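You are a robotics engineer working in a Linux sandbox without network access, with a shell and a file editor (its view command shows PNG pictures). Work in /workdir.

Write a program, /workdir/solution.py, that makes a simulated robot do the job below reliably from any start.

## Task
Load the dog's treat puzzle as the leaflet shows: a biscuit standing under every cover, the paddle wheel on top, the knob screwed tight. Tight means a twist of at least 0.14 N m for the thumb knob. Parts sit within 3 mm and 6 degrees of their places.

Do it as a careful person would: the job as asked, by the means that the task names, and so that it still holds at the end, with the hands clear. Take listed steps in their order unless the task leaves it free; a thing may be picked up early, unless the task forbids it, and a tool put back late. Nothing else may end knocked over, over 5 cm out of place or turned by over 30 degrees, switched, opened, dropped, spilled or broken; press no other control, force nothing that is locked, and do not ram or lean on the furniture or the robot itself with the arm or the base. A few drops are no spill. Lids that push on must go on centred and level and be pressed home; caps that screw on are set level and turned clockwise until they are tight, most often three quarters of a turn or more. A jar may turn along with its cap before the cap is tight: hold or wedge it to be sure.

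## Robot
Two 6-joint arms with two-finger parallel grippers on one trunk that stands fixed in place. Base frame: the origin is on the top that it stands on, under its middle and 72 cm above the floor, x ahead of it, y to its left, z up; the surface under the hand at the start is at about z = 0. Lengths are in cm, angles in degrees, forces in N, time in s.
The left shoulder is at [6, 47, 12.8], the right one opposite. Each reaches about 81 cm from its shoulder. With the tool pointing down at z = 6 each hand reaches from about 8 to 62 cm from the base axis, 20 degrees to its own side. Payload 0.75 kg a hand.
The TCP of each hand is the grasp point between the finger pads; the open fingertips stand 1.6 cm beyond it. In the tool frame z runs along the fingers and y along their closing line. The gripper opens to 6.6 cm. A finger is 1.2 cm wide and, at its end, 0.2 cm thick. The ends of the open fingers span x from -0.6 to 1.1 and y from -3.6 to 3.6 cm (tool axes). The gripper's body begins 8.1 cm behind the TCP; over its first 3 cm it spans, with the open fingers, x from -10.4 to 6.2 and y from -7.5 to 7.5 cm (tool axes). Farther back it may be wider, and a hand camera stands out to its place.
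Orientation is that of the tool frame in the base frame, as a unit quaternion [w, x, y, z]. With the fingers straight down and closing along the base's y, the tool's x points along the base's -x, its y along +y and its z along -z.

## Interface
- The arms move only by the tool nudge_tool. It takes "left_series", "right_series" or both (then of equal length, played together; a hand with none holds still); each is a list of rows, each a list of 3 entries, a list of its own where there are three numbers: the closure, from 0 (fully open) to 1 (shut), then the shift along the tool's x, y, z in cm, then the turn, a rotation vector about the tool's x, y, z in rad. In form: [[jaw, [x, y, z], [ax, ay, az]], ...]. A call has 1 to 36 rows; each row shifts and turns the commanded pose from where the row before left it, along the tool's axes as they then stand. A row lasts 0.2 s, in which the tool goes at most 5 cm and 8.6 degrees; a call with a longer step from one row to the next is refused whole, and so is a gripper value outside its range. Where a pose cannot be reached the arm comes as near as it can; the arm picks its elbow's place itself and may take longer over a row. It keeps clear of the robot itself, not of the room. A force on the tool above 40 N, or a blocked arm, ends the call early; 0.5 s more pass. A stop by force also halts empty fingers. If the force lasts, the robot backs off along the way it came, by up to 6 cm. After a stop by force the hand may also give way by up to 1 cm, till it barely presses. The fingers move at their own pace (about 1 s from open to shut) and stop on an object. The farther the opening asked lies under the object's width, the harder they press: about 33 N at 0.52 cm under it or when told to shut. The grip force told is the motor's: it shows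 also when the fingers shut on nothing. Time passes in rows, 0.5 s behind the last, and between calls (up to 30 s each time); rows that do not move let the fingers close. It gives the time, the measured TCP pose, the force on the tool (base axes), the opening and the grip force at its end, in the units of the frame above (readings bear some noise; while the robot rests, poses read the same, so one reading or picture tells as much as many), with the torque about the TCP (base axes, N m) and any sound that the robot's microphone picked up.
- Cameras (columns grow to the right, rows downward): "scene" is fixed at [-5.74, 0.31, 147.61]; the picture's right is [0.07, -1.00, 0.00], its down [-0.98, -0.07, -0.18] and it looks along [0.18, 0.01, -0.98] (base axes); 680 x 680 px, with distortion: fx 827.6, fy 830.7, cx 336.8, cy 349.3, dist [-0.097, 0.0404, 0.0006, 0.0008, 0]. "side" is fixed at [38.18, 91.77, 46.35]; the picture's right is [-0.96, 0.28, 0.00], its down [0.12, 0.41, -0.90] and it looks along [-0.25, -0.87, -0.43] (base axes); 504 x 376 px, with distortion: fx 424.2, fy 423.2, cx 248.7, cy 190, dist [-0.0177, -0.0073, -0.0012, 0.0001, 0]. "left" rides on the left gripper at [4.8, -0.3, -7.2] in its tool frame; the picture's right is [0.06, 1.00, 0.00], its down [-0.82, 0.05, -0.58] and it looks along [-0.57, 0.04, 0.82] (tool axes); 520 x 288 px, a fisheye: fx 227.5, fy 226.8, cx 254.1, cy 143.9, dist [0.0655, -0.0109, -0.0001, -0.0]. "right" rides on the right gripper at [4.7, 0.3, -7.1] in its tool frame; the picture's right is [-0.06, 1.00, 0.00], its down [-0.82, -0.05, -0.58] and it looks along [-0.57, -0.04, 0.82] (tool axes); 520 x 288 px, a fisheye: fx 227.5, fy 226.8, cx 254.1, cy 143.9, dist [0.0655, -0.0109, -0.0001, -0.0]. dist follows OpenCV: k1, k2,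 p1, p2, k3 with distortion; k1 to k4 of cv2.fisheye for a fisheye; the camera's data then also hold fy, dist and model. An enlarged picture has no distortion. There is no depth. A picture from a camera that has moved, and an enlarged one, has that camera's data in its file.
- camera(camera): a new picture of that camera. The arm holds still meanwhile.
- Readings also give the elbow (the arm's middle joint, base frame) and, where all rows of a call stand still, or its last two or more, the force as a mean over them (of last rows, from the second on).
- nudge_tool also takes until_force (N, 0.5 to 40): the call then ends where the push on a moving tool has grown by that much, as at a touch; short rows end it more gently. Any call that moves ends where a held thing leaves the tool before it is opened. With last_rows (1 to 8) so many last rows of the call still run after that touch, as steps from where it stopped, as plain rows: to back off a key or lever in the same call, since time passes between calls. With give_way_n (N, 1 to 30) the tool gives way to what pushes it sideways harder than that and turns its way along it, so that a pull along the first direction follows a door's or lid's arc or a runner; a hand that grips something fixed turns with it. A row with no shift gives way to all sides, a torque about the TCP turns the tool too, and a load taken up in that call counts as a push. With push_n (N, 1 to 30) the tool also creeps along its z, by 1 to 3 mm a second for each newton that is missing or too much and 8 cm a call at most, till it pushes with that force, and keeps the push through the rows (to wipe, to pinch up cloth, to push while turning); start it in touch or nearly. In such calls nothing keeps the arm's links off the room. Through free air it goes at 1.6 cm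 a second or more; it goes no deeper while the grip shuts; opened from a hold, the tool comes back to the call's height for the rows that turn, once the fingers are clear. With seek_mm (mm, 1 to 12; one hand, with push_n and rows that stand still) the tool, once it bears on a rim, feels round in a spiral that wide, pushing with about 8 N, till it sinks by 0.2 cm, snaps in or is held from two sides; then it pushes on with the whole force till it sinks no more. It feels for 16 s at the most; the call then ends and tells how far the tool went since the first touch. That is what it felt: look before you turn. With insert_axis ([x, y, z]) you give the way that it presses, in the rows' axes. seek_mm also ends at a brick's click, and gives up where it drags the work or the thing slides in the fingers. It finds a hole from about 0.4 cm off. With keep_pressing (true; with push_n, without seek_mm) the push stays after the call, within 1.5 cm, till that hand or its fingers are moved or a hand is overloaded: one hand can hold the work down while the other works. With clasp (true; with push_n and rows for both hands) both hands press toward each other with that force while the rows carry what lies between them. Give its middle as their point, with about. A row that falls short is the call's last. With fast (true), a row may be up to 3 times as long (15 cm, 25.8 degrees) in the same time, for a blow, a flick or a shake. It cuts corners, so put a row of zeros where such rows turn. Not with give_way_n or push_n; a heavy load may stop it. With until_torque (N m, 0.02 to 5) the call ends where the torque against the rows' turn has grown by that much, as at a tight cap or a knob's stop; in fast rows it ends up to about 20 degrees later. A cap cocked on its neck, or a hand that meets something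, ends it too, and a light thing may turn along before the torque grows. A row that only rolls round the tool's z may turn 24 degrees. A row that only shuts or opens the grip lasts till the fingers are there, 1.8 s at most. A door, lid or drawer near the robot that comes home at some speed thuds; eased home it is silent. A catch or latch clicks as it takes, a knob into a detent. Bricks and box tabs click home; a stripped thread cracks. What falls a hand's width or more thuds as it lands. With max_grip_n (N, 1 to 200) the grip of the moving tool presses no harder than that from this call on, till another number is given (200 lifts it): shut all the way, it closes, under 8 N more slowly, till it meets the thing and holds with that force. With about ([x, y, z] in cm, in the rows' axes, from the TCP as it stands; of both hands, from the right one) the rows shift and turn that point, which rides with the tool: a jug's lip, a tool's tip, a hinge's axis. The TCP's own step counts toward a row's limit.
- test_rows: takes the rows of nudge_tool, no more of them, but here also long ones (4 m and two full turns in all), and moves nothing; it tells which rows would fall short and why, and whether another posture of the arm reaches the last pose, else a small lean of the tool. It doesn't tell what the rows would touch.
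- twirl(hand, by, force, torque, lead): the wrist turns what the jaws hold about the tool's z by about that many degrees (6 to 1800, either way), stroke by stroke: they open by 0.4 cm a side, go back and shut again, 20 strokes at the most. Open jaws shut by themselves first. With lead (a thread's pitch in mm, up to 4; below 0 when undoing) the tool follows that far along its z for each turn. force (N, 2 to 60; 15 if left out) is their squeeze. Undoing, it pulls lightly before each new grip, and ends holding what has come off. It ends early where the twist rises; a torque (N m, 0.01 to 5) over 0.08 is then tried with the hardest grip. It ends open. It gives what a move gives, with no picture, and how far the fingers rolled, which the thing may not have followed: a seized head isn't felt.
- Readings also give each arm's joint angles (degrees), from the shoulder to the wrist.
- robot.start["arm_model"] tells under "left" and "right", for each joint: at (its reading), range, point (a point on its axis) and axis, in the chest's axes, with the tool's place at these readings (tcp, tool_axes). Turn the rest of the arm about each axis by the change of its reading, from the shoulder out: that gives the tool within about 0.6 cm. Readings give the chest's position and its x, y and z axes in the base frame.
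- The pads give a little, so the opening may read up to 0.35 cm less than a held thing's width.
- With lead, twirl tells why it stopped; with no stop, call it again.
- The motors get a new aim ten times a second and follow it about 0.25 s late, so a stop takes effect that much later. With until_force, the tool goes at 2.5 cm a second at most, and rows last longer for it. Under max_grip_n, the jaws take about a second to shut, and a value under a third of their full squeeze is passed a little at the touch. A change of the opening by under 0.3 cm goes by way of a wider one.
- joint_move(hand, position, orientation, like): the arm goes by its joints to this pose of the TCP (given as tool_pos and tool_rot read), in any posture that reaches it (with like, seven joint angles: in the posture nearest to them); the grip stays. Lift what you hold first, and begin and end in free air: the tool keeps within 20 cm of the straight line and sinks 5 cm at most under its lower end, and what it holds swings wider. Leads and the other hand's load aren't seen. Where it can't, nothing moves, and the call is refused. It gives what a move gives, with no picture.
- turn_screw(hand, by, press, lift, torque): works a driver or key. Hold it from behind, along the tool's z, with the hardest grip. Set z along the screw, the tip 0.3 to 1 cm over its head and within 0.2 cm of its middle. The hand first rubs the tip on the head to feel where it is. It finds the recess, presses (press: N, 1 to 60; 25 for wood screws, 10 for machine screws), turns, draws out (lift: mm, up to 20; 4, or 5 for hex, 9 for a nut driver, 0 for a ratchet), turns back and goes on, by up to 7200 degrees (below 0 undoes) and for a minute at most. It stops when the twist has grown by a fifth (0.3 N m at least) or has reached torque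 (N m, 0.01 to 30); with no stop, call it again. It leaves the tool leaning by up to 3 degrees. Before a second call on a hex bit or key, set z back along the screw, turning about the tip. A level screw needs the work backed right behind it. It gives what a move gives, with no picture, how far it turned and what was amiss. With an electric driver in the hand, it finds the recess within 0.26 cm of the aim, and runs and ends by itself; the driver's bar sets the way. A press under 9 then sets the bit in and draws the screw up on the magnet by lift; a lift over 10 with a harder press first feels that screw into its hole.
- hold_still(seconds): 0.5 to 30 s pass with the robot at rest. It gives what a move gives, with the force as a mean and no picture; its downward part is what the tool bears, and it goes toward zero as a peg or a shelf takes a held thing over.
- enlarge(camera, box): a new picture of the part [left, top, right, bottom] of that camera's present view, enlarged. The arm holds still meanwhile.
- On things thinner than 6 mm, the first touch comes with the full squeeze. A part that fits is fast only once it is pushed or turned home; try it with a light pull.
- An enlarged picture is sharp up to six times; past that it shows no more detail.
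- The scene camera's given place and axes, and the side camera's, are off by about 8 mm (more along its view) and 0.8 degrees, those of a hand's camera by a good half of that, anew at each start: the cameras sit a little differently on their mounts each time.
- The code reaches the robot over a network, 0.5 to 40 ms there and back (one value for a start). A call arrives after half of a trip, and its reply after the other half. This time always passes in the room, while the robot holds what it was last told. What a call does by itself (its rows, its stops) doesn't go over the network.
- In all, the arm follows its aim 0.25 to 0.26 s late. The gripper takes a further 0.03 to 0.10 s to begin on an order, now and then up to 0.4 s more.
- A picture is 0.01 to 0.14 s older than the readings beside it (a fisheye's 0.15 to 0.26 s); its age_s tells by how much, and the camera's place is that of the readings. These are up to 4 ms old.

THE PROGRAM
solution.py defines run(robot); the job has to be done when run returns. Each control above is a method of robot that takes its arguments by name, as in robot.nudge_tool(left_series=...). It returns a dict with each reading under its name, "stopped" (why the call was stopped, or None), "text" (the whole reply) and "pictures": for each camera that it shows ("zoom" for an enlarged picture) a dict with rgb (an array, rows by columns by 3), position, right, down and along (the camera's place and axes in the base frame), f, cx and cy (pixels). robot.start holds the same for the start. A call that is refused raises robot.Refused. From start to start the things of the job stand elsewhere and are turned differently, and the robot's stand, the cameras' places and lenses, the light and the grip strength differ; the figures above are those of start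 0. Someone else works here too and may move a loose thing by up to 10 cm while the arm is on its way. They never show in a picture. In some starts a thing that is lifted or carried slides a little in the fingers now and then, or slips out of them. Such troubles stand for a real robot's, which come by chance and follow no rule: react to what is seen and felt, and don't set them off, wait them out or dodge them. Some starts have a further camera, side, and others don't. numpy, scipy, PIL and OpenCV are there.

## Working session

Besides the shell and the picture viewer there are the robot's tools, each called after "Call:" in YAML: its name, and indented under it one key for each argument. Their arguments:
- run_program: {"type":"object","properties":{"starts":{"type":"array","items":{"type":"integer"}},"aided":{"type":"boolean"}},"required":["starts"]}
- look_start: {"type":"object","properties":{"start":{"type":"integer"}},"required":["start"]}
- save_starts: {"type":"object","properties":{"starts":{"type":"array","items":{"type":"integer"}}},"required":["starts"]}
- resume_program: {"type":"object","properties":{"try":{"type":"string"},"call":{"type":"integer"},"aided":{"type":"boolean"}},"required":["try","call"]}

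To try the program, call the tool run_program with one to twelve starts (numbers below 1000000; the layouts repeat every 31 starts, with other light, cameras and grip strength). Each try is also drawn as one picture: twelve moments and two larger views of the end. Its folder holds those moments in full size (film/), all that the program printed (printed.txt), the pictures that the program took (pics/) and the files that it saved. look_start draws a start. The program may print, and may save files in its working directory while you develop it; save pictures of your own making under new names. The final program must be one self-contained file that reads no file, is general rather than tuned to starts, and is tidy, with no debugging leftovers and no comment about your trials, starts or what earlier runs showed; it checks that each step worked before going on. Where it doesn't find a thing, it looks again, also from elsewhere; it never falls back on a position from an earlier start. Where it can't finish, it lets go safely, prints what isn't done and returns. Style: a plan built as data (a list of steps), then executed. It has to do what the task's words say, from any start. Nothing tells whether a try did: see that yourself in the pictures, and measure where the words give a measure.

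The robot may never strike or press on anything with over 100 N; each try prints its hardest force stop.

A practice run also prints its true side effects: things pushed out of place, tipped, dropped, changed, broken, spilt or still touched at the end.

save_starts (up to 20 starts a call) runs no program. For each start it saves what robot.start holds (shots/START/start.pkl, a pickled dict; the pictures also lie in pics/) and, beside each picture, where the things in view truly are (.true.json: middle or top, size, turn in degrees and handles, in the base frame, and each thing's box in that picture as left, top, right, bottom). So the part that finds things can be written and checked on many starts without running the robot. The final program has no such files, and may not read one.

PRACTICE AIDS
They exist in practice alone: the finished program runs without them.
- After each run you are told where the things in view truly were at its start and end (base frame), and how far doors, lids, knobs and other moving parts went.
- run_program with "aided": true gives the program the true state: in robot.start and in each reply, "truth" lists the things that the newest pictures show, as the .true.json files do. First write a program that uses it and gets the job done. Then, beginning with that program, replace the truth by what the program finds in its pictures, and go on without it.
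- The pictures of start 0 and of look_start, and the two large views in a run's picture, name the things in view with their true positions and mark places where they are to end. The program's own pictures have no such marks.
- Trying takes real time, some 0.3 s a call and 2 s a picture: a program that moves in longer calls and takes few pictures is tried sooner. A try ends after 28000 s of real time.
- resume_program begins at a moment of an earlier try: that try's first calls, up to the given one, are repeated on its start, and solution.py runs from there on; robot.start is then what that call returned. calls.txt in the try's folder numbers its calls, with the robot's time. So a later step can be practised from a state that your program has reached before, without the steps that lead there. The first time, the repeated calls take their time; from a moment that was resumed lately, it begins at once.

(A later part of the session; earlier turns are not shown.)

View /workdir/m.png

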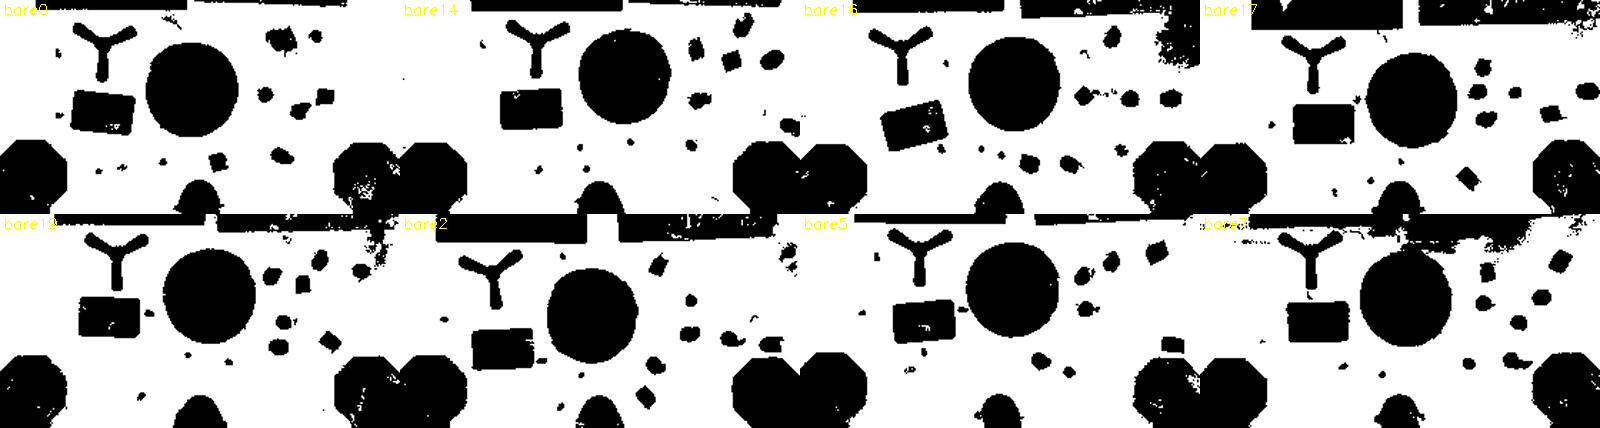

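```bash
cd /workdir && ls -la . dev && cat dev/build.sh && wc -l dev/p*.py && cat dev/p0_dev.py dev/p1_geom.py dev/p2_kin.py
```

```text
.:
total 6656
drwxr-xr-x  8 agent agent    4096 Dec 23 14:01 .
drwxr-xr-x 22 root  root     4096 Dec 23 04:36 ..
drwxr-xr-x  2 agent agent    4096 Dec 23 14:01 __pycache__
drwxr-xr-x  2 agent agent    4096 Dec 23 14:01 dev
-rw-r--r--  1 agent agent  178617 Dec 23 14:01 m.png
-rw-r--r--  1 agent agent 5163822 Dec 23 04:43 m0.png
-rw-r--r--  1 agent agent 1371794 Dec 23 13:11 m1.png
-rw-r--r--  1 agent agent     849 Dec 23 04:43 mont.py
drwxr-xr-x  2 agent agent    4096 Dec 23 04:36 pics
drwxr-xr-x 24 agent agent    4096 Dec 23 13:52 runs
drwxr-xr-x 22 agent agent    4096 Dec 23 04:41 shots
-rw-r--r--  1 agent agent   59365 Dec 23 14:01 solution.py
drwxr-xr-x  3 agent agent    4096 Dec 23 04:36 start0

dev:
total 748
drwxr-xr-x 2 agent agent   4096 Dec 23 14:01 .
drwxr-xr-x 8 agent agent   4096 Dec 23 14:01 ..
-rw-r--r-- 1 agent agent   2353 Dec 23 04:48 base0.py
-rwxr-xr-x 1 agent agent    179 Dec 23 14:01 build.sh
-rw-r--r-- 1 agent agent 150186 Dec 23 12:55 cal0.pkl
-rw-r--r-- 1 agent agent 150071 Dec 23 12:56 cal3.pkl
-rw-r--r-- 1 agent agent 150209 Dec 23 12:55 cal4.pkl
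-rw-r--r-- 1 agent agent 150027 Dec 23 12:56 cal6.pkl
-rw-r--r-- 1 agent agent    929 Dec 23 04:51 cam0.py
-rw-r--r-- 1 agent agent   1312 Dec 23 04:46 kin0.py
-rw-r--r-- 1 agent agent   1067 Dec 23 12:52 lab.py
-rw-r--r-- 1 agent agent   1747 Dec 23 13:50 mock.py
-rw-r--r-- 1 agent agent    991 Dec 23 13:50 p0_dev.py
-rw-r--r-- 1 agent agent   2767 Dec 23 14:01 p1_geom.py
-rw-r--r-- 1 agent agent   2369 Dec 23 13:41 p2_kin.py
-rw-r--r-- 1 agent agent  11367 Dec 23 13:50 p3_vision.py
-rw-r--r-- 1 agent agent   3517 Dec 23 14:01 p4_parts.py
-rw-r--r-- 1 agent agent   7854 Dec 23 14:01 p5_arm.py
-rw-r--r-- 1 agent agent   8858 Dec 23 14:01 p6_find.py
-rw-r--r-- 1 agent agent   5898 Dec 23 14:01 p7_plan.py
-rw-r--r-- 1 agent agent  15744 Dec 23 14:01 p8_job.py
-rw-r--r-- 1 agent agent   1963 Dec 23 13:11 room.py
-rw-r--r-- 1 agent agent   3385 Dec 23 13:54 shape.py
-rw-r--r-- 1 agent agent   3051 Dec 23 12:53 t_board.py
-rw-r--r-- 1 agent agent   1424 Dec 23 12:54 t_cal.py
-rw-r--r-- 1 agent agent   1156 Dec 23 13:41 t_cal2.py
-rw-r--r-- 1 agent agent   3189 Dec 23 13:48 t_design.py
-rw-r--r-- 1 agent agent    746 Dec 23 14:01 t_det.py
-rw-r--r-- 1 agent agent   1879 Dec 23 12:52 t_finger.py
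-rw-r--r-- 1 agent agent   1680 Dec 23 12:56 t_kin.py
-rw-r--r-- 1 agent agent   2241 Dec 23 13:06 t_kin2.py
-rw-r--r-- 1 agent agent   2384 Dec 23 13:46 t_plan.py
-rw-r--r-- 1 agent agent   1751 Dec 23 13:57 t_shape.py
-rw-r--r-- 1 agent agent   1026 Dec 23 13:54 t_sur.py
#!/bin/bash
cd /workdir
if [ "$1" = final ]; then cat dev/p[1-9]_*.py | grep -v '#DEV' > solution.py; else cat dev/p[0-9]_*.py > solution.py; fi
python3 -m py_compile solution.py
   15 dev/p0_dev.py
   94 dev/p1_geom.py
   49 dev/p2_kin.py
  218 dev/p3_vision.py
   67 dev/p4_parts.py
  153 dev/p5_arm.py
  174 dev/p6_find.py
  109 dev/p7_plan.py
  324 dev/p8_job.py
 1203 total
import pickle, signal, time  #DEV
RECORD = []  #DEV
def LOG(arm, tag, **data):  #DEV
    if tag == "fit":  #DEV
        if not getattr(LOG, "fits", False): return  #DEV
        data["pictures"] = [getattr(p, "index", None) for p in data["pictures"]]  #DEV
    if tag == "look":  #DEV
        p = data["picture"]; p.index = len(RECORD); raw = dict(data.pop("raw")); raw["rgb"] = cv2.imencode(".png", raw["rgb"])[1]  #DEV
        data = dict(raw=raw, truth=data["truth"], camera=p.camera, pjoints=p.joints, wood=p.wood, mount=arm.mount, errors=arm.errors)  #DEV
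    if "pieces" in data: data["pieces"] = [tuple(q) for q in data["pieces"]]  #DEV
    if "fit" in data: data["fit"] = tuple(data["fit"])  #DEV
    if arm is not None: data.update(side=arm.side, joints=arm.joints, tool=arm.tool(), gap=arm.gap, reply={k: v for k, v in arm.reply.items() if k != "pictures"})  #DEV
    RECORD.append(dict(tag=tag, **data))  #DEV
def SAVE():  #DEV
    pickle.dump(RECORD, open("log.pkl", "wb"))  #DEV
from collections import namedtuple
from dataclasses import dataclass

import cv2
import numpy as np
from scipy.ndimage import gaussian_filter1d, map_coordinates
from scipy.optimize import least_squares, linear_sum_assignment
from scipy.spatial.transform import Rotation

# ---------------------------------------------------------------- geometry

UP = np.array([0.0, 0.0, 1.0])
DOWN = np.diag([-1.0, 1.0, -1.0])


def spin(rotvec):
    return cv2.Rodrigues(np.asarray(rotvec, float))[0]


def turn(axis, degrees):
    return spin(np.eye(3)["xyz".index(axis)] * np.radians(degrees))


def rotvec(matrix):
    return Rotation.from_matrix(matrix).as_rotvec()


def frame(position=(0, 0, 0), axes=None):
    pose = np.eye(4)
    pose[:3, 3] = position
    if axes is not None:
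        pose[:3, :3] = axes
    return pose


def inverse(pose):
    return frame(-pose[:3, :3].T @ pose[:3, 3], pose[:3, :3].T)


def apply(pose, points):
    return np.asarray(points, float) @ pose[:3, :3].T + pose[:3, 3]


def shifted(pose, offset):
    return frame(pose[:3, 3] + offset, pose[:3, :3])


def twisted(pose, twist):
    """The pose moved by a shift and a turn, both in its own axes."""
    return pose @ frame(twist[:3], spin(twist[3:]))


def twist_to(pose, other):
    step = inverse(pose) @ other
    return np.r_[step[:3, 3], rotvec(step[:3, :3])]


def yaw_of(pose):
    return np.degrees(np.arctan2(pose[1, 0], pose[0, 0]))


def tilt_of(pose):
    return np.degrees(np.arccos(np.clip(pose[2, 2], -1, 1)))


def wrap(degrees, period=360.0):
    return (degrees + period / 2) % period - period / 2


def unit(vectors):
    return vectors / (np.linalg.norm(vectors, axis=-1, keepdims=True) + 1e-12)


def belief(shift, degrees, axes=np.eye(3)):
    """The information matrix of a pose that is known to so many cm and degrees.

    These count along outer axes, in which the pose's own are given."""
    sigma = np.r_[np.ones(3) * shift, np.radians(np.ones(3) * degrees)]
    root = np.kron(np.eye(2), axes) / sigma[:, None]
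    return root.T @ root


def ring(sides, half_width, z):
    """Corners of a regular polygon with a flat towards x; no sides is a circle."""
    count = sides or 40
    angles = (np.arange(count) + 0.5) * 2 * np.pi / count
    radius = half_width / np.cos(np.pi / count)
    return np.c_[radius * np.cos(angles), radius * np.sin(angles), np.full(count, z)]


def prism(sides, half_width, bottom, top, bevel=0.0, foot_bevel=0.0, drop=None):
    """Corners of an upright prism; the bevel at its top reaches down by drop."""
    return np.vstack([ring(sides, half_width - foot_bevel, bottom), ring(sides, half_width, bottom + foot_bevel),
                      ring(sides, half_width, top - (drop or bevel)), ring(sides, half_width - bevel, top)])

# ---------------------------------------------------------------- kinematics

UPPER_ARM, FOREARM, HAND, CROOK = 30.594, 30.0, 20.0, 11.31
FLANGE = np.array([[0.0, 0, 1], [0, 1, 0], [-1, 0, 0]])
JOINT_RANGE = np.array([[-170, -100, 19, -150, 12, -171], [170, 68, 170, 150, 124, 171]])


def turns(axis, degrees):
    """Rotations about a base axis, for any number of angles."""
    angles = np.radians(degrees)
    i, j = {"x": (1, 2), "y": (2, 0), "z": (0, 1)}[axis]
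    result = np.tile(np.eye(3), np.shape(angles) + (1, 1))
    result[..., i, i] = result[..., j, j] = np.cos(angles)
    result[..., j, i] = np.sin(angles)
    result[..., i, j] = -np.sin(angles)
    return result


def frames(positions, axes):
    poses = np.zeros(np.broadcast_shapes(np.shape(positions)[:-1], np.shape(axes)[:-2]) + (4, 4))
    poses[..., :3, :3], poses[..., :3, 3], poses[..., 3, 3] = axes, positions, 1
    return poses


def chain(joints):
    """The tool's pose, seen from the shoulder, at these joint angles."""
    q = np.moveaxis(np.asarray(joints, float), -1, 0)
    waist = turns("z", q[0])
    upper = waist @ turns("y", q[1] + CROOK - 90)
    fore = waist @ turns("y", q[1] + q[2] - 90)
    axes = fore @ turns("x", q[3]) @ turns("y", q[4]) @ turns("x", q[5]) @ FLANGE
    return frames(UPPER_ARM * upper[..., 0] + FOREARM * fore[..., 0] + HAND * axes[..., 2], axes)


def unchain(poses, reach=UPPER_ARM + FOREARM - 1e-6):
    """The joint angles for tool poses seen from the shoulder, with the wrist drawn in to reach."""
    x, y, z = np.moveaxis(poses[..., :3, 3] - HAND * poses[..., :3, 2], -1, 0)
    span = np.clip(np.sqrt(x * x + y * y + z * z), 5, reach)
    rise = np.arccos((UPPER_ARM ** 2 + span ** 2 - FOREARM ** 2) / (2 * UPPER_ARM * span))
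    bend = np.arccos((UPPER_ARM ** 2 + FOREARM ** 2 - span ** 2) / (2 * UPPER_ARM * FOREARM))
    waist = np.degrees(np.arctan2(y, x))
    shoulder = 90 - CROOK - np.degrees(np.arctan2(z, np.hypot(x, y)) + rise)
    elbow = 180 + CROOK - np.degrees(bend)
    fore = turns("z", waist) @ turns("y", shoulder + elbow - 90)
    m = np.swapaxes(fore, -1, -2) @ poses[..., :3, :3] @ FLANGE.T
    wrist = np.degrees([np.arctan2(m[..., 1, 0], -m[..., 2, 0]), np.arccos(np.clip(m[..., 0, 0], -1, 1)),
                        np.arctan2(m[..., 0, 1], m[..., 0, 2])])
    return np.stack([waist, shoulder, elbow, *wrist], -1)
```

```bash
cd /workdir && cat dev/p3_vision.py dev/p4_parts.py
```

```text
# ---------------------------------------------------------------- pictures

# Colours as log(red / green) and log(blue / green), relative to the table's wood.
HUES = {"teal": (-0.95, 0.22), "red": (0.94, 0.14), "orange": (0.46, -0.49), "yellow": (0.02, -0.89),
        "blue": (-0.51, 0.72), "tan": (0.2, -0.36), "core": (0.42, 0.14)}
WOOD = (0.13, -0.16, 4.84)


def ramp(values, low, high):
    return np.clip((values - low) / (high - low), 0, 1)


class Picture:
    """A camera picture with its lens and the camera's pose; points are in the camera's axes."""

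    def __init__(self, raw, wood=WOOD):
        self.rgb = raw["rgb"].astype(np.float32)
        self.focal = np.array([raw["f"], raw.get("fy", raw["f"])])
        self.centre = np.array([raw["cx"], raw["cy"]])
        self.fisheye = np.array(raw["dist"], float) if raw.get("model") == "fisheye" else None
        self.wood = np.array(wood)
        self.camera = np.eye(4)
        self.size = np.array(self.rgb.shape[1::-1])
        self.blocked = np.zeros(self.rgb.shape[:2], np.uint8)

    def pixels(self, points):
        side, depth = points[..., :2], points[..., 2:]
        if self.fisheye is None:
            return side / np.maximum(depth, 1e-3) * self.focal + self.centre
        radius = np.linalg.norm(side, axis=-1, keepdims=True) + 1e-9
        angle = np.minimum(np.arctan2(radius, depth), 1.5)
        bent = angle * np.polyval(np.r_[self.fisheye[::-1], 1], angle ** 2)
        return side * bent / radius * self.focal + self.centre

    def rays(self, pixels):
        side = (np.asarray(pixels, float) - self.centre) / self.focal
        if self.fisheye is None:
            return unit(np.concatenate([side, np.ones_like(side[..., :1])], -1))
        bent = np.linalg.norm(side, axis=-1, keepdims=True) + 1e-9
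        angle = bent
        for _ in range(6):
            angle = bent / np.polyval(np.r_[self.fisheye[::-1], 1], angle ** 2)
        return np.concatenate([side / bent * np.sin(angle), np.cos(angle)], -1)

    def colours(self, pixels):
        at = [pixels[..., 1], pixels[..., 0]]
        return np.stack([map_coordinates(self.rgb[..., c], at, order=1, mode="nearest") for c in range(3)], -1)

    def inside(self, pixels, border=2):
        return np.all((pixels >= border) & (pixels <= self.size - 1 - border), -1)

    def free(self, pixels, mask=None):
        """Which pixels lie in the picture and are not hidden."""
        at = np.clip(np.rint(pixels), 0, self.size - 1).astype(int)
        return self.inside(pixels) & ((self.blocked if mask is None else mask)[at[..., 1], at[..., 0]] == 0)

    def paint(self, mask, corners, margin=0.0):
        """Mark the outline of a convex body in a mask, wider by a margin in cm."""
        corners = corners[corners[:, 2] > 0.5]
        if len(corners) < 3:
            return
        points, _ = along(outline(corners), 0.3)
        polygon = np.clip(np.rint(self.pixels(points)), -4000, 4000).astype(np.int32)
        cv2.fillPoly(mask, [polygon], 1)
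        if margin:
            width = 2 * margin * self.focal[0] / np.linalg.norm(corners, axis=1).mean()
            cv2.polylines(mask, [polygon], True, 1, int(max(2, round(width))))

    def tones(self, rgb):
        """Hue (two values) and log brightness, relative to the wood."""
        log = np.log(rgb + 4)
        return (log[..., 0] - log[..., 1] - self.wood[0], log[..., 2] - log[..., 1] - self.wood[1],
                log.mean(-1) - self.wood[2])

    def likeness(self, colour, rgb):
        """How much each pixel looks like a named colour, from 0 to 1."""
        a, b, light = self.tones(rgb)
        if colour == "cream":
            return ramp(a, -0.55, -0.25) * ramp(-b, -0.5, -0.3)
        if colour == "ivory":
            return ramp(b - a + 0.35 * light, 0.04, 0.24)
        if colour == "black":
            return ramp(-light, 0.15, 0.6) * ramp(b - a, 0.05, 0.28) * ramp(a, -0.6, -0.4) * ramp(-b, -0.62, -0.48)
        if colour == "dark":
            return ramp(-light, -0.4, 1.6)
        if colour == "steel":
            return ramp(a, -0.65, -0.3)
        hue = np.array(HUES[colour])
        strength = np.hypot(*hue)
        along_hue = (a * hue[0] + b * hue[1]) / strength ** 2
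        across = np.abs(a * hue[1] - b * hue[0]) / strength
        return ramp(along_hue, 0.22, 0.7) * ramp(-across / (0.1 + 0.25 * strength * np.maximum(along_hue, 0.3)), -1.6, -0.8)


def outline(corners):
    """The corners of a convex body that form its silhouette, in order."""
    flat = corners[:, :2] / np.maximum(corners[:, 2:], 0.3)
    return corners[cv2.convexHull((flat * 1000).astype(np.float32), returnPoints=False)[:, 0]]


def along(loop, step):
    """Evenly spaced points on a closed polygon and the direction at each."""
    edges = np.roll(loop, -1, 0) - loop
    lengths = np.linalg.norm(edges, axis=1) + 1e-9
    ends = np.cumsum(lengths)
    count = int(np.clip(ends[-1] / step, 16, 400))
    at = (np.arange(count) + 0.5) * ends[-1] / count
    index = np.minimum(np.searchsorted(ends, at), len(loop) - 1)
    ahead = edges[index] / lengths[index, None]
    return loop[index] + ahead * (at - ends[index] + lengths[index])[:, None], ahead


# ---------------------------------------------------------------- fitting models to edges

# A convex body or, with a facing direction, a flat mark. A colour that begins
# with "-" surrounds the piece instead of filling it; "any" takes every edge.
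Piece = namedtuple("Piece", "corners colour weight facing", defaults=(1.0, None))
Fit = namedtuple("Fit", "pose seen share information")
NUDGES = [twisted(np.eye(4), 1e-4 * axis) for axis in np.eye(6)]


def edge_samples(picture, pieces, pose):
    """The visible outline points of a model: position, pixel, outward normal, piece."""
    hidden = picture.blocked.copy()
    placed = [apply(pose, piece.corners) for piece in pieces]
    nearness = [np.linalg.norm(corners.mean(0)) + 1e3 * (np.ptp(piece.corners[:, 0]) > 20) - 4 * (piece.facing is not None)
                for piece, corners in zip(pieces, placed)]
    heights = [-round(piece.corners[:, 2].max(), 1) for piece in pieces]
    samples = []
    for index in sorted(range(len(pieces)), key=lambda i: (heights[i], nearness[i])):
        piece, corners = pieces[index], placed[index]
        middle = corners.mean(0)
        if corners[:, 2].max() < 1 or (piece.facing is not None and (pose[:3, :3] @ piece.facing) @ unit(middle) > -0.25):
            continue
        if piece.colour:
            points, ahead = along(outline(corners), np.linalg.norm(middle) * 2.5 / (picture.focal[0] * 227) ** 0.5)
            pixels = picture.pixels(points)
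            tangent = unit(picture.pixels(points + 0.01 * ahead) - pixels)
            normal = np.c_[tangent[:, 1], -tangent[:, 0]]
            keep = picture.free(pixels, hidden) & (points[:, 2] > 1)
            if keep.any():
                samples.append((points[keep], pixels[keep], normal[keep], piece))
        if piece.facing is None:
            picture.paint(hidden, corners, 0.08)
    return samples


def find_edges(picture, pixels, normal, colour, reach):
    """Along each normal, the offset of the edge where the colour ends, and its clearness."""
    soft = 1.0 if picture.fisheye is not None else 1.4
    offsets = np.arange(-reach - 3 * soft, reach + 3 * soft + 0.1, 0.5)
    line = pixels[:, None] + offsets[None, :, None] * normal[:, None]
    tangent = np.c_[-normal[:, 1], normal[:, 0]][:, None]
    rgb = sum(picture.colours(line + k * soft * tangent) for k in (-1, 0, 1)) / 3
    if colour == "any":
        drop = np.linalg.norm(gaussian_filter1d(np.log(rgb + 8), 2 * soft, axis=1, order=1, mode="nearest"), axis=2) * 10 * soft
    else:
        like = picture.likeness(colour.lstrip("-"), rgb) * (-1 if colour[0] == "-" else 1)
        drop = -gaussian_filter1d(like, 2.4 * soft, axis=1, order=1, mode="nearest") * 6 * soft
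    usable = picture.free(line) & (np.abs(offsets) <= reach)
    best = np.argmax(drop * usable * np.exp(-0.5 * (offsets / (0.8 * reach)) ** 2), 1)
    rows = np.arange(len(best))
    slope = np.linalg.norm(gaussian_filter1d(rgb, 1.4, axis=1, order=1, mode="nearest"), axis=2)
    near = np.abs(offsets - offsets[best][:, None]) <= 1.5 * soft
    peak = np.clip(np.argmax(slope * near, 1), 1, len(offsets) - 2)
    before, top, after = slope[rows, peak - 1], slope[rows, peak], slope[rows, peak + 1]
    true_peak = (top >= before) & (top >= after)
    fine = offsets[peak] + 0.25 * np.clip((before - after) / np.minimum(before - 2 * top + after, -1e-6), -1, 1)
    clear = ramp(drop[rows, best] * usable[rows, best], 0.1, 0.4) * np.where(true_peak, 1, 0.4)
    return np.where(true_peak, fine, offsets[best]), clear


class Matches:
    """A model's outline points, paired with edges that lie within so many pixels in one picture."""

    def __init__(self, picture, pieces, pose, width):
        self.picture, self.width = picture, width
        local = inverse(picture.camera) @ pose
        columns = [(np.zeros((0, 3)), np.zeros((0, 2)), np.zeros((0, 2)), [], [])]
        for points, pixels, normal, piece in edge_samples(picture, pieces, local):
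            offset, clear = find_edges(picture, pixels, normal, piece.colour, width)
            columns.append((apply(inverse(local), points), pixels + offset[:, None] * normal, normal, clear,
                            np.full(len(clear), piece.weight)))
        self.points, self.found, self.normal, self.clear, self.trust = map(np.concatenate, zip(*columns))

    def misfit(self, pose):
        """How far each point lies from its edge, in widths."""
        pixels = self.picture.pixels(apply(inverse(self.picture.camera) @ pose, self.points))
        return np.sum((pixels - self.found) * self.normal, 1) / self.width


def fit_model(pictures, pieces, guess, prior, reach):
    """A model's pose from its edges, which are sought within reach cm of a guess with this information matrix."""
    pose = guess
    for progress in np.linspace(0, 1, 5):
        views = []
        for picture in pictures:
            fine = 2.0 if picture.fisheye is not None else 3.0
            coarse = max(reach * picture.focal[0] / np.linalg.norm(picture.camera[:3, 3] - guess[:3, 3]), fine + 1)
            views.append(Matches(picture, pieces, pose, coarse * (fine / coarse) ** progress))
        clear, trust = np.concatenate([view.clear for view in views]), np.concatenate([view.trust for view in views])
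        if len(clear) < 8:
            return Fit(guess, 0, 0.0, prior)

        def misfit(candidate):
            return np.concatenate([view.misfit(candidate) for view in views])

        error = misfit(pose)
        jacobian = np.array([(misfit(pose @ nudge) - error) / 1e-4 for nudge in NUDGES]).T
        for shrink in (0.7, 0.4, 0.25):
            weight = trust * clear / (1 + (error / shrink) ** 2) ** 2 / 0.6 ** 2
            information = jacobian.T @ (jacobian * weight[:, None]) + prior
            pose = twisted(pose, np.linalg.solve(information, prior @ twist_to(pose, guess) - jacobian.T @ (weight * error)))
            error = misfit(pose)
    good = (np.abs(error) < 0.5) & (clear > 0.3)
    fit = Fit(pose, int(good.sum()), float(np.average(good, weights=trust)), information)
    LOG(None, "fit", pictures=pictures, pieces=pieces, guess=guess, prior=prior, reach=reach, fit=fit)  #DEV
    return fit

# ---------------------------------------------------------------- the puzzle's parts

# Every part has its origin in the middle of its foot and its axis along z; lengths are in cm.
DECK, SPIGOT_TOP, POST_TOP = 2.0, 3.135, 8.5
BOARD_RADIUS, WELL_CIRCLE = 12.435, 8.4
WELL_SIDES = (0, 4, 6, 0, 4, 6)
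WELLS = [turn("z", 60 * k) @ [WELL_CIRCLE, 0, 0] for k in range(6)]
BOARD = [Piece(prism(0, BOARD_RADIUS, 0, DECK, 0.3), "teal"), Piece(prism(0, 0.405, 7.55, POST_TOP, 0.11, drop=0.3), "steel")]
for well, sides in zip(WELLS, WELL_SIDES):
    BOARD += [Piece(prism(sides, 1.6, DECK, SPIGOT_TOP, 0.07) + well, "cream"),
              Piece(ring(0, 1.127, SPIGOT_TOP) + well, "dark", facing=UP)]


@dataclass(eq=False)
class Kind:
    name: str
    colour: str
    pieces: list
    radius: float  # of the circle round its body
    height: float
    width: float  # between the fingers
    pinch: float  # the height at which the fingers take it
    period: int  # it looks the same after this turn; 0 for any turn


def cover(name, colour, sides, radius):
    return Kind(name, colour, [Piece(prism(sides, 1.96, 0, 3.45, 0.1), colour)], radius, 3.5, 4.0, 1.85, sides and 360 // sides)


def lobed(bottom, top, bevel):
    return np.vstack([prism(12, 0.6, bottom, top, bevel) + turn("z", 60 * k) @ [1.25, 0, 0] for k in range(6)])


def blade(degrees):
    flat = np.vstack([ring(24, 1.52, 0) + [8.42, 0, 0], [[1.3, 0.87, 0], [1.3, -0.87, 0]]])
    return np.vstack([flat, flat + 0.5 * UP]) @ turn("z", degrees).T


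BISCUIT = Kind("biscuit", "tan", [Piece(prism(0, 0.94, 0, 2.6, 0.15, 0.15), "tan"), Piece(ring(0, 0.5, 2.6), "core", facing=UP)],
               0.95, 2.6, 1.9, 1.75, 0)
COVERS = {0: cover("round cover", "blue", 0, 2.0), 4: cover("square cover", "orange", 4, 2.8),
          6: cover("hexagonal cover", "yellow", 6, 2.3)}
HUB = Kind("spinner hub", "ivory", [Piece(prism(0, 1.5, 0, 3.9), "any", 0.5), Piece(ring(0, 1.5, 3.9), "-dark", facing=UP),
                                    Piece(ring(0, 0.45, 3.9), "dark", 0.5, UP)], 1.5, 3.9, 3.0, 2.2, 0)
WHEEL = Kind("paddle wheel", "red", [Piece(prism(0, 1.84, 0, 1.6), "red"), Piece(ring(0, 0.43, 1.6), "dark", facing=UP)]
             + [Piece(blade(degrees), "red") for degrees in (0, 120, 240)], 1.85, 1.6, 3.7, 1.2, 120)
KNOB = Kind("thumb knob", "black", [Piece(lobed(0.45, 1.9, 0.15), "black")], 1.85, 1.9, 3.7, 1.0, 60)
KIT = [BISCUIT] * 6 + list(COVERS.values()) * 2 + [HUB, WHEEL, KNOB]

# Where a part's foot belongs on the board, and the height of what it has to pass on its way down.
Place = namedtuple("Place", "kind foot threshold")
WELL_PLACES = [Place(BISCUIT, (*well[:2], DECK), SPIGOT_TOP) for well in WELLS]
COVER_PLACES = [Place(COVERS[sides], (*well[:2], DECK), DECK + BISCUIT.height) for well, sides in zip(WELLS, WELL_SIDES)]
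HUB_PLACE = Place(HUB, (0, 0, DECK), POST_TOP)
WHEEL_PLACE = Place(WHEEL, (0, 0, DECK + HUB.height), POST_TOP)
KNOB_PLACE = Place(KNOB, (0, 0, DECK + HUB.height + WHEEL.height), POST_TOP)

FINGER_TIP = [(x, y, 1.41) for x in (-0.08, 0.896) for y in (-0.07, 0.083)]
FINGER_END = FINGER_TIP + [(x, y, -2.0) for x in (-1.173, 1.55) for y in (0.195, 1.647)]
FINGER = FINGER_TIP + [(x, y, -3.6) for x in (-1.7, 1.86) for y in (0.3, 2.4)]
FINGER_ROOT = [(x, y, z) for x in (-2.0, 2.1) for y in (0.3, 3.6) for z in (-3.7, -6.9)]


def both_fingers(corners, gap):
    """A finger's corners on either side, in the tool's axes."""
    return [(np.array(corners) + [0, gap / 2, 0]) * [1, side, 1] for side in (1, -1)]
```

```bash
cd /workdir && cat dev/p5_arm.py dev/p6_find.py
```

```text
# ---------------------------------------------------------------- one arm with its gripper and camera

FULL_GAP = 6.6
# Joint offsets (degrees), shift of the base (cm), shift (cm) and lean (degrees) of the tool.
ERROR_MEAN = np.array([0, 0, 0, 0, 0, 0, 0, 0, -0.2, 0, 0, 0, 0, 0])
ERROR_SPREAD = np.array([2, 2, 2, 2, 2, 2, 0.6, 0.4, 0.4, 0.12, 0.12, 0.12, 0.4, 0.4])
# A retreat by so many degrees takes each joint through the play that its friction leaves.
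RUN_UP = np.array([1.1, 2.5, 2.4, 1.3, 1.3, 1.3])


class Trouble(Exception):
    """A step did not go as planned."""


def camera_pose(raw):
    axes = np.array([raw["right"], raw["down"], raw["along"]], float).T
    return frame(raw["position"], Rotation.from_matrix(axes).as_matrix())


class Arm:
    """Poses are true ones; joint angles are those that the motors read."""

    def __init__(self, robot, side):
        start = robot.start
        self.robot, self.side = robot, side
        self.sign = 1 if side == "left" else -1
        self.shoulder = frame(np.add(start["chest position"], start["arm_model"][side]["point"][1]))
        self.adjust(ERROR_MEAN)
        self.read(start)
        self.aim = self.joints
        self.lead = np.zeros((2, 6))
        self.jaw = 0.0
        self.held = self.grip = None
        self.wood = WOOD
        self.given_mount = self.mount = inverse(self.shoulder @ chain(self.joints)) @ camera_pose(start["pictures"][side])
        self.lens = Picture(start["pictures"][side])

    def adjust(self, errors):
        self.errors = errors
        self.base = shifted(self.shoulder, errors[6:9])
        self.flange = frame(errors[9:12], spin(np.radians([errors[12], errors[13], 0])))

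    def tool(self, joints=None):
        return self.base @ chain((self.joints if joints is None else joints) + self.errors[:6]) @ self.flange

    def joints_for(self, poses, **options):
        return unchain(inverse(self.base) @ poses @ inverse(self.flange), **options) - self.errors[:6]

    def read(self, reply):
        w, x, y, z = reply[self.side + "_tool_rot"]
        pose = frame(reply[self.side + "_tool_pos"], Rotation.from_quat([x, y, z, w]).as_matrix())
        self.joints = unchain(inverse(self.shoulder) @ pose)
        self.gap = reply[self.side + "_finger_gap"]
        self.reply = reply

    def rows(self, path):
        poses = chain(np.vstack([self.aim, path]))
        steps = [twist_to(here, there) for here, there in zip(poses, poses[1:])]
        return [[self.jaw, step[:3].tolist(), step[3:].tolist()] for step in steps]

    def paced(self, waypoints, pace):
        """Joint angles along the waypoints, one for each row, with about pace cm between them."""
        corners = np.vstack([self.aim, waypoints])
        fine = np.vstack([np.linspace(a, b, 12, endpoint=False) for a, b in zip(corners, corners[1:])] + [corners[-1]])
        poses = chain(fine)
        shift = np.linalg.norm(np.diff(poses[:, :3, 3], axis=0), axis=1)
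        swing = np.linalg.norm(np.diff(poses[:, :3, :3], axis=0), axis=(1, 2)) / np.sqrt(2)
        way = np.r_[0, np.cumsum(np.maximum(shift / pace, swing / 0.135) + 1e-9)]
        marks = np.linspace(0, way[-1], int(way[-1]) + 2)[1:]
        return np.array([np.interp(marks, way, column) for column in fine.T]).T

    def play(self, path, **options):
        """Follow joint angles row by row; tells why the motion was cut short, if it was."""
        path = np.asarray(path)
        for first in range(0, len(path), 36):
            part = path[first:first + 36]
            self.read(self.robot.nudge_tool(**{self.side + "_series": self.rows(part)}, **options))
            LOG(self, "play", aim=part[-1], options=options)  #DEV
            if self.reply["stopped"]:
                self.aim = self.joints
                return self.reply["stopped"]
            self.aim = part[-1]
        return None

    def move(self, waypoints, pace=4.0, rest=0):
        """A move through free air."""
        path = self.paced(waypoints, pace)
        stopped = self.play(np.vstack([path] + [path[-1]] * rest))
        if stopped:
            raise Trouble(f"the {self.side} arm was {stopped}")
        self.aim = np.clip(self.aim, self.joints - RUN_UP, self.joints + RUN_UP)

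    def set_gap(self, gap, **options):
        self.jaw = float(np.clip(1 - gap / FULL_GAP, 0, 1))
        self.play([self.aim], **options)

    def settle(self, pose, point, tolerance, tries=8):
        """Bring a point of the tool over its place, with each joint moving as it will in a descent.

        Friction then holds the same lag on the way down. Tells the remaining sideways error."""
        goal = self.joints_for(pose)
        sense = np.where(self.joints_for(shifted(pose, -UP)) - goal < -0.03, -1, 1)
        which = (sense > 0).astype(int), np.arange(6)
        for attempt in range(tries):
            end = goal + self.lead[which]
            back = end - sense * RUN_UP
            stopped = self.play(np.vstack([self.paced([back], 3.0), np.linspace(back, end, 4)]))
            if stopped:
                raise Trouble(f"the {self.side} arm was {stopped}")
            self.lead[which] = np.clip(self.lead[which] + (goal - self.joints) * (0.5 if attempt else 0.9), -3, 3)
            miss = apply(self.tool(), point) - apply(pose, point)
            LOG(self, "settle", miss=miss)  #DEV
            if np.hypot(*miss[:2]) < tolerance * (1 + 0.12 * attempt) and abs(miss[2]) < 0.3:
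                break
        return np.hypot(*miss[:2])

    def lower(self, depth, pace=0.4, **options):
        """Go straight down from where the tool is, or up by a depth below zero; tells how far it got."""
        start, lead = self.tool(), self.aim - self.joints
        depths = np.linspace(0, depth, int(abs(depth) / pace) + 2)[1:]
        self.play(self.joints_for(np.array([shifted(start, -d * UP) for d in depths])) + lead, **options)
        return start[2, 3] - self.tool()[2, 3]

    def look(self, target=None, size=None):
        """A picture from the hand; with a target and its size in cm, an enlarged one."""
        if target is None:
            reply = self.robot.camera(camera=self.side)
        else:
            point = apply(inverse(self.tool() @ self.mount), target)
            half = int(np.clip(0.5 * size * self.lens.focal[0] / np.linalg.norm(point), 50, self.lens.size[1] // 2))
            middle = np.clip(self.lens.pixels(point), half, self.lens.size - half).astype(int)
            reply = self.robot.enlarge(camera=self.side, box=np.r_[middle - half, middle + half].tolist())
        raw = next(iter(reply["pictures"].values()))
        picture = Picture(raw, self.wood)
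        picture.joints = unchain(inverse(self.shoulder) @ camera_pose(raw) @ inverse(self.given_mount))
        picture.camera = self.tool(picture.joints) @ self.mount
        for corners in both_fingers(FINGER, self.gap) + both_fingers(FINGER_ROOT, self.gap):
            picture.paint(picture.blocked, apply(inverse(self.mount), corners), 0.08)
        LOG(self, "look", raw=raw, picture=picture, truth=reply.get("truth"))  #DEV
        return picture

    def find_mount(self):
        """Where the camera truly sits, from where it sees the open fingers; tells whether they were seen."""
        picture = self.look(apply(self.tool(), [0.4, 0, 0.3]), 8.2)
        picture.camera = self.given_mount
        rays = picture.rays(np.dstack(np.meshgrid(*map(np.arange, picture.size)))) @ self.given_mount[:3, :3].T
        picture.blocked[:] = (-rays[..., 0] > 0.85 * rays[..., 2]) | (np.abs(rays[..., 1]) > 0.62 * rays[..., 2])
        pieces = [Piece(corners, "dark") for corners in both_fingers(FINGER_END, self.gap)]
        fit = fit_model([picture], pieces, np.eye(4), belief(0.4, 0.4), 1.0)
        if fit.share > 0.6:
            self.mount = inverse(fit.pose) @ self.given_mount
        return fit.share > 0.6

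# ---------------------------------------------------------------- finding things

CELL = 0.4
TABLE = np.dstack(np.meshgrid(np.arange(-4, 56, CELL), np.arange(-56, 56, CELL), [0.0], indexing="ij"))
LYING = turn("y", 90)
# Upright cylinders (x, y, radius, height): the robot's own trunk and the feet of its arms.
ROBOT_BODY = [(0, 0, 5.5, 5), (-1, 0, 3.5, 80), (6, 47, 9, 9), (6, -47, 9, 9), (6, 47, 6, 18), (6, -47, 6, 18)]


class Thing:
    """A part of the puzzle, where it was last seen, and the place on the board that it fills."""

    def __init__(self, kind, pose):
        self.kind, self.pose, self.place = kind, pose, None

    def middle(self):
        return apply(self.pose, UP * self.kind.height / 2)

    def cylinders(self):
        """Upright cylinders (x, y, radius, height) that cover it."""
        kind, pose = self.kind, self.pose
        if tilt_of(pose) > 45:
            return [(x, y, kind.radius, z + kind.radius) for x, y, z in apply(pose, np.outer([0.25, 0.75], UP * kind.height))]
        blades = [turn("z", angle) @ [reach, 0, 0.5] for angle in (0, 120, 240) for reach in (3.2, 5, 6.7, 8.4) if kind is WHEEL]
        return [(*pose[:2, 3], kind.radius, pose[2, 3] + kind.height)] + [(*apply(pose, b)[:2], 1.3, apply(pose, b)[2]) for b in blades]


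def seen_at(picture, points):
    """The colours at points of the room, and which of them are in view."""
    local = apply(inverse(picture.camera), points)
    pixels = picture.pixels(local)
    return picture.colours(pixels), picture.free(pixels) & (local[..., 2] > 1)


def disc(inner, outer):
    """A filter for the mean over a ring of table cells."""
    count = int(outer / CELL) + 1
    radius = np.hypot(*np.mgrid[-count:count + 1, -count:count + 1]) * CELL
    inside = (radius >= inner) & (radius <= outer)
    return inside / inside.sum()


def mean_over(cells, inner, outer):
    return cv2.filter2D(cells.astype(float), -1, disc(inner, outer), borderType=cv2.BORDER_CONSTANT)


def wood_of(pictures):
    """The table's colour as a camera shows it."""
    samples = []
    for picture in pictures:
        rgb, shown = seen_at(picture, TABLE[20:120:3, 20:-20:3])
        a, b, light = picture.tones(rgb)
        samples.append(np.stack([a, b, light], -1)[shown & (np.abs(a) < 0.3) & (np.abs(b) < 0.3)] + picture.wood)
    return np.median(np.vstack(samples), axis=0)


def bare_table(pictures):
    """Which table cells have been seen to be plain wood."""
    votes = np.zeros(TABLE.shape[:2])
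    for picture in pictures:
        rgb, shown = seen_at(picture, TABLE)
        a, b, _ = picture.tones(rgb)
        steep = unit(picture.camera[:3, 3] - TABLE)[..., 2] > 0.55
        votes += shown * steep * np.where((np.abs(a + b) < 0.15) & (a - b > -0.15) & (a - b < 0.3), 1, -0.7)
    return votes > 0


def find_board(picture, pieces=BOARD):
    """The board's pose in a picture that shows a good part of it, with nothing known beforehand."""
    rgb, shown = seen_at(picture, TABLE + DECK * UP)
    teal = (2 * picture.likeness("teal", rgb) - 1) * shown
    score = mean_over(teal, 0, BOARD_RADIUS - 0.4) - 0.4 * mean_over(teal, BOARD_RADIUS + 0.6, BOARD_RADIUS + 3.5)
    score *= TABLE[..., 0] < 48
    if score.max() < 0.45:
        return Fit(np.eye(4), 0, 0.0, None)
    middle = TABLE[np.unravel_index(np.argmax(score), score.shape)]
    rims = np.vstack([ring(8, 1.3, SPIGOT_TOP) + well for well in WELLS])
    guesses = [frame(middle + [x, y, 0], turn("z", yaw)) for yaw in range(0, 60, 3) for x in (-1, 0, 1) for y in (-1, 0, 1)]
    rgb, shown = seen_at(picture, np.array([apply(guess, rims) for guess in guesses]))
    guess = guesses[np.argmax(np.sum(picture.likeness("cream", rgb) * shown, 1))]
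    fits = [fit_model([picture], pieces, guess @ frame(axes=turn("z", yaw)), belief(2, 4), 1.2) for yaw in (0, 60, 120)]
    return max(fits, key=lambda fit: fit.share)


def calibrate(arms, views):
    """Fit the arms' errors to views (arm, picture, fit) of the board; gives its pose and each view's misfit."""
    clearest = max((fit for _, _, fit in views), key=lambda fit: fit.seen * fit.share ** 4).pose
    sights = []
    for arm, picture, fit in views:
        flip = frame(axes=turn("z", 180 * round(wrap(yaw_of(fit.pose) - yaw_of(clearest)) / 180)))
        covariance = 2 * np.linalg.inv(fit.information) + np.linalg.inv(belief(0.04, 0.1))
        sights.append((arm, picture.joints, inverse(picture.camera) @ fit.pose, flip, np.linalg.cholesky(np.linalg.inv(covariance)).T))

    def misfits(values):
        for arm, errors in zip(arms, values[3:].reshape(2, -1)):
            arm.adjust(ERROR_MEAN + ERROR_SPREAD * errors)
        board = frame([values[0], values[1], 0], turn("z", values[2]))
        return board, np.array([weight @ twist_to(seen, inverse(arm.tool(joints) @ arm.mount) @ board @ flip)
                                for arm, joints, seen, flip, weight in sights])

    values = np.r_[clearest[:2, 3], yaw_of(clearest), np.zeros(2 * len(ERROR_MEAN))]
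    for scale in (30, 3):
        values = least_squares(lambda v: np.r_[misfits(v)[1].ravel(), v[3:]], values, loss="cauchy", f_scale=scale, max_nfev=15).x
    board, errors = misfits(values)
    return board, np.sqrt(np.mean(errors ** 2, 1))


def postures(kind, middle):
    """The ways in which a part may rest with its middle over a point: lists of poses at all turns."""
    yaws = np.arange(0, kind.period or 1, 5)
    ways = [[frame([middle[0], middle[1], 0], turn("z", yaw)) for yaw in yaws]]
    if kind in (BISCUIT, HUB):
        lying = frame([-kind.height / 2, 0, kind.width / 2], LYING)
        ways.append([frame([middle[0], middle[1], 0], turn("z", yaw)) @ lying for yaw in range(0, 180, 10)])
    return ways


def fit_resting(pictures, kind, guess, reach):
    """A part's pose on the table or on something low."""
    slack = 0.5 if kind is BISCUIT else 0.25
    turning = 15 if kind.period or tilt_of(guess) > 45 else 0.1
    return fit_model(pictures, kind.pieces, guess, belief([1, 1, slack], [0.3, 0.3, turning], guess[:3, :3]), reach)


def sightings(pictures, kind, allowed, wanted):
    """Fits of a kind of part wherever the pictures show a patch of its colour in the allowed cells, the best first."""
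    level = {HUB: HUB.height, WHEEL: 0.6}.get(kind, kind.height / 2)
    radius = kind.width / 2 + (kind is WHEEL)
    scores, weights = [], []
    for picture in pictures:
        rgb, shown = seen_at(picture, TABLE + level * UP)
        like = picture.likeness(kind.colour, rgb) * shown
        scores.append(mean_over(like, 0, radius) - mean_over(like, radius + 1, radius + 2))
        steepness = unit(picture.camera[:3, 3] - TABLE - level * UP)[..., 2]
        weights.append(ramp(steepness, 0.4, 0.9) ** 2 * (mean_over(shown, 0, radius + 0.4) > 0.9))
    weights = np.array(weights)
    score = allowed * np.sum(scores * weights, 0) / (weights.sum(0) + 0.2)
    inner = np.vstack([0.9 * piece.corners[::3] + 0.1 * piece.corners.mean(0) for piece in kind.pieces])
    fits = []
    for _ in range(wanted + 8):
        cell = np.unravel_index(np.argmax(score), score.shape)
        if score[cell] < 0.18:
            break
        order = np.argsort(-weights[:, cell[0], cell[1]])
        views = [pictures[i] for i in order[:3] if weights[i][cell] > 0.15 * weights[order[0]][cell]]
        tries = []
        for poses in postures(kind, TABLE[cell]):
            points = np.array([apply(pose, inner) for pose in poses])
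            fill = 0
            for view in views:
                rgb, shown = seen_at(view, points)
                fill += np.sum(view.likeness(kind.colour, rgb) * shown, 1)
            tries.append(fit_resting(views, kind, poses[np.argmax(fill)], 0.8))
        fits.append(max(tries, key=lambda fit: fit.share))
        score *= np.linalg.norm(TABLE - TABLE[cell], axis=-1) > 1.8 * radius
        if sum(fit.share > 0.7 for fit in fits) >= wanted:
            break
    return sorted((fit for fit in fits if fit.share > 0.45 and fit.seen > 20), key=lambda fit: -fit.share)[:wanted]


def loose_parts(pictures, board, wanted):
    """The parts that lie about on the table, of the kinds in a list; the most striking colours come first."""
    allowed = (TABLE[..., 0] < 53) & (np.linalg.norm(TABLE - board[:3, 3], axis=-1) > BOARD_RADIUS)
    for x, y, radius, _ in ROBOT_BODY:
        allowed &= np.hypot(TABLE[..., 0] - x, TABLE[..., 1] - y) > radius
    things = []
    for kind in (WHEEL, *COVERS.values(), KNOB, HUB, BISCUIT):
        for fit in sightings(pictures, kind, allowed, wanted.count(kind)) if kind in wanted else []:
            things.append(Thing(kind, fit.pose))
            LOG(None, "found", name=kind.name, fit=fit)  #DEV
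            for x, y, radius, _ in things[-1].cylinders():
                allowed &= np.hypot(TABLE[..., 0] - x, TABLE[..., 1] - y) > radius + 0.5
    return things
```

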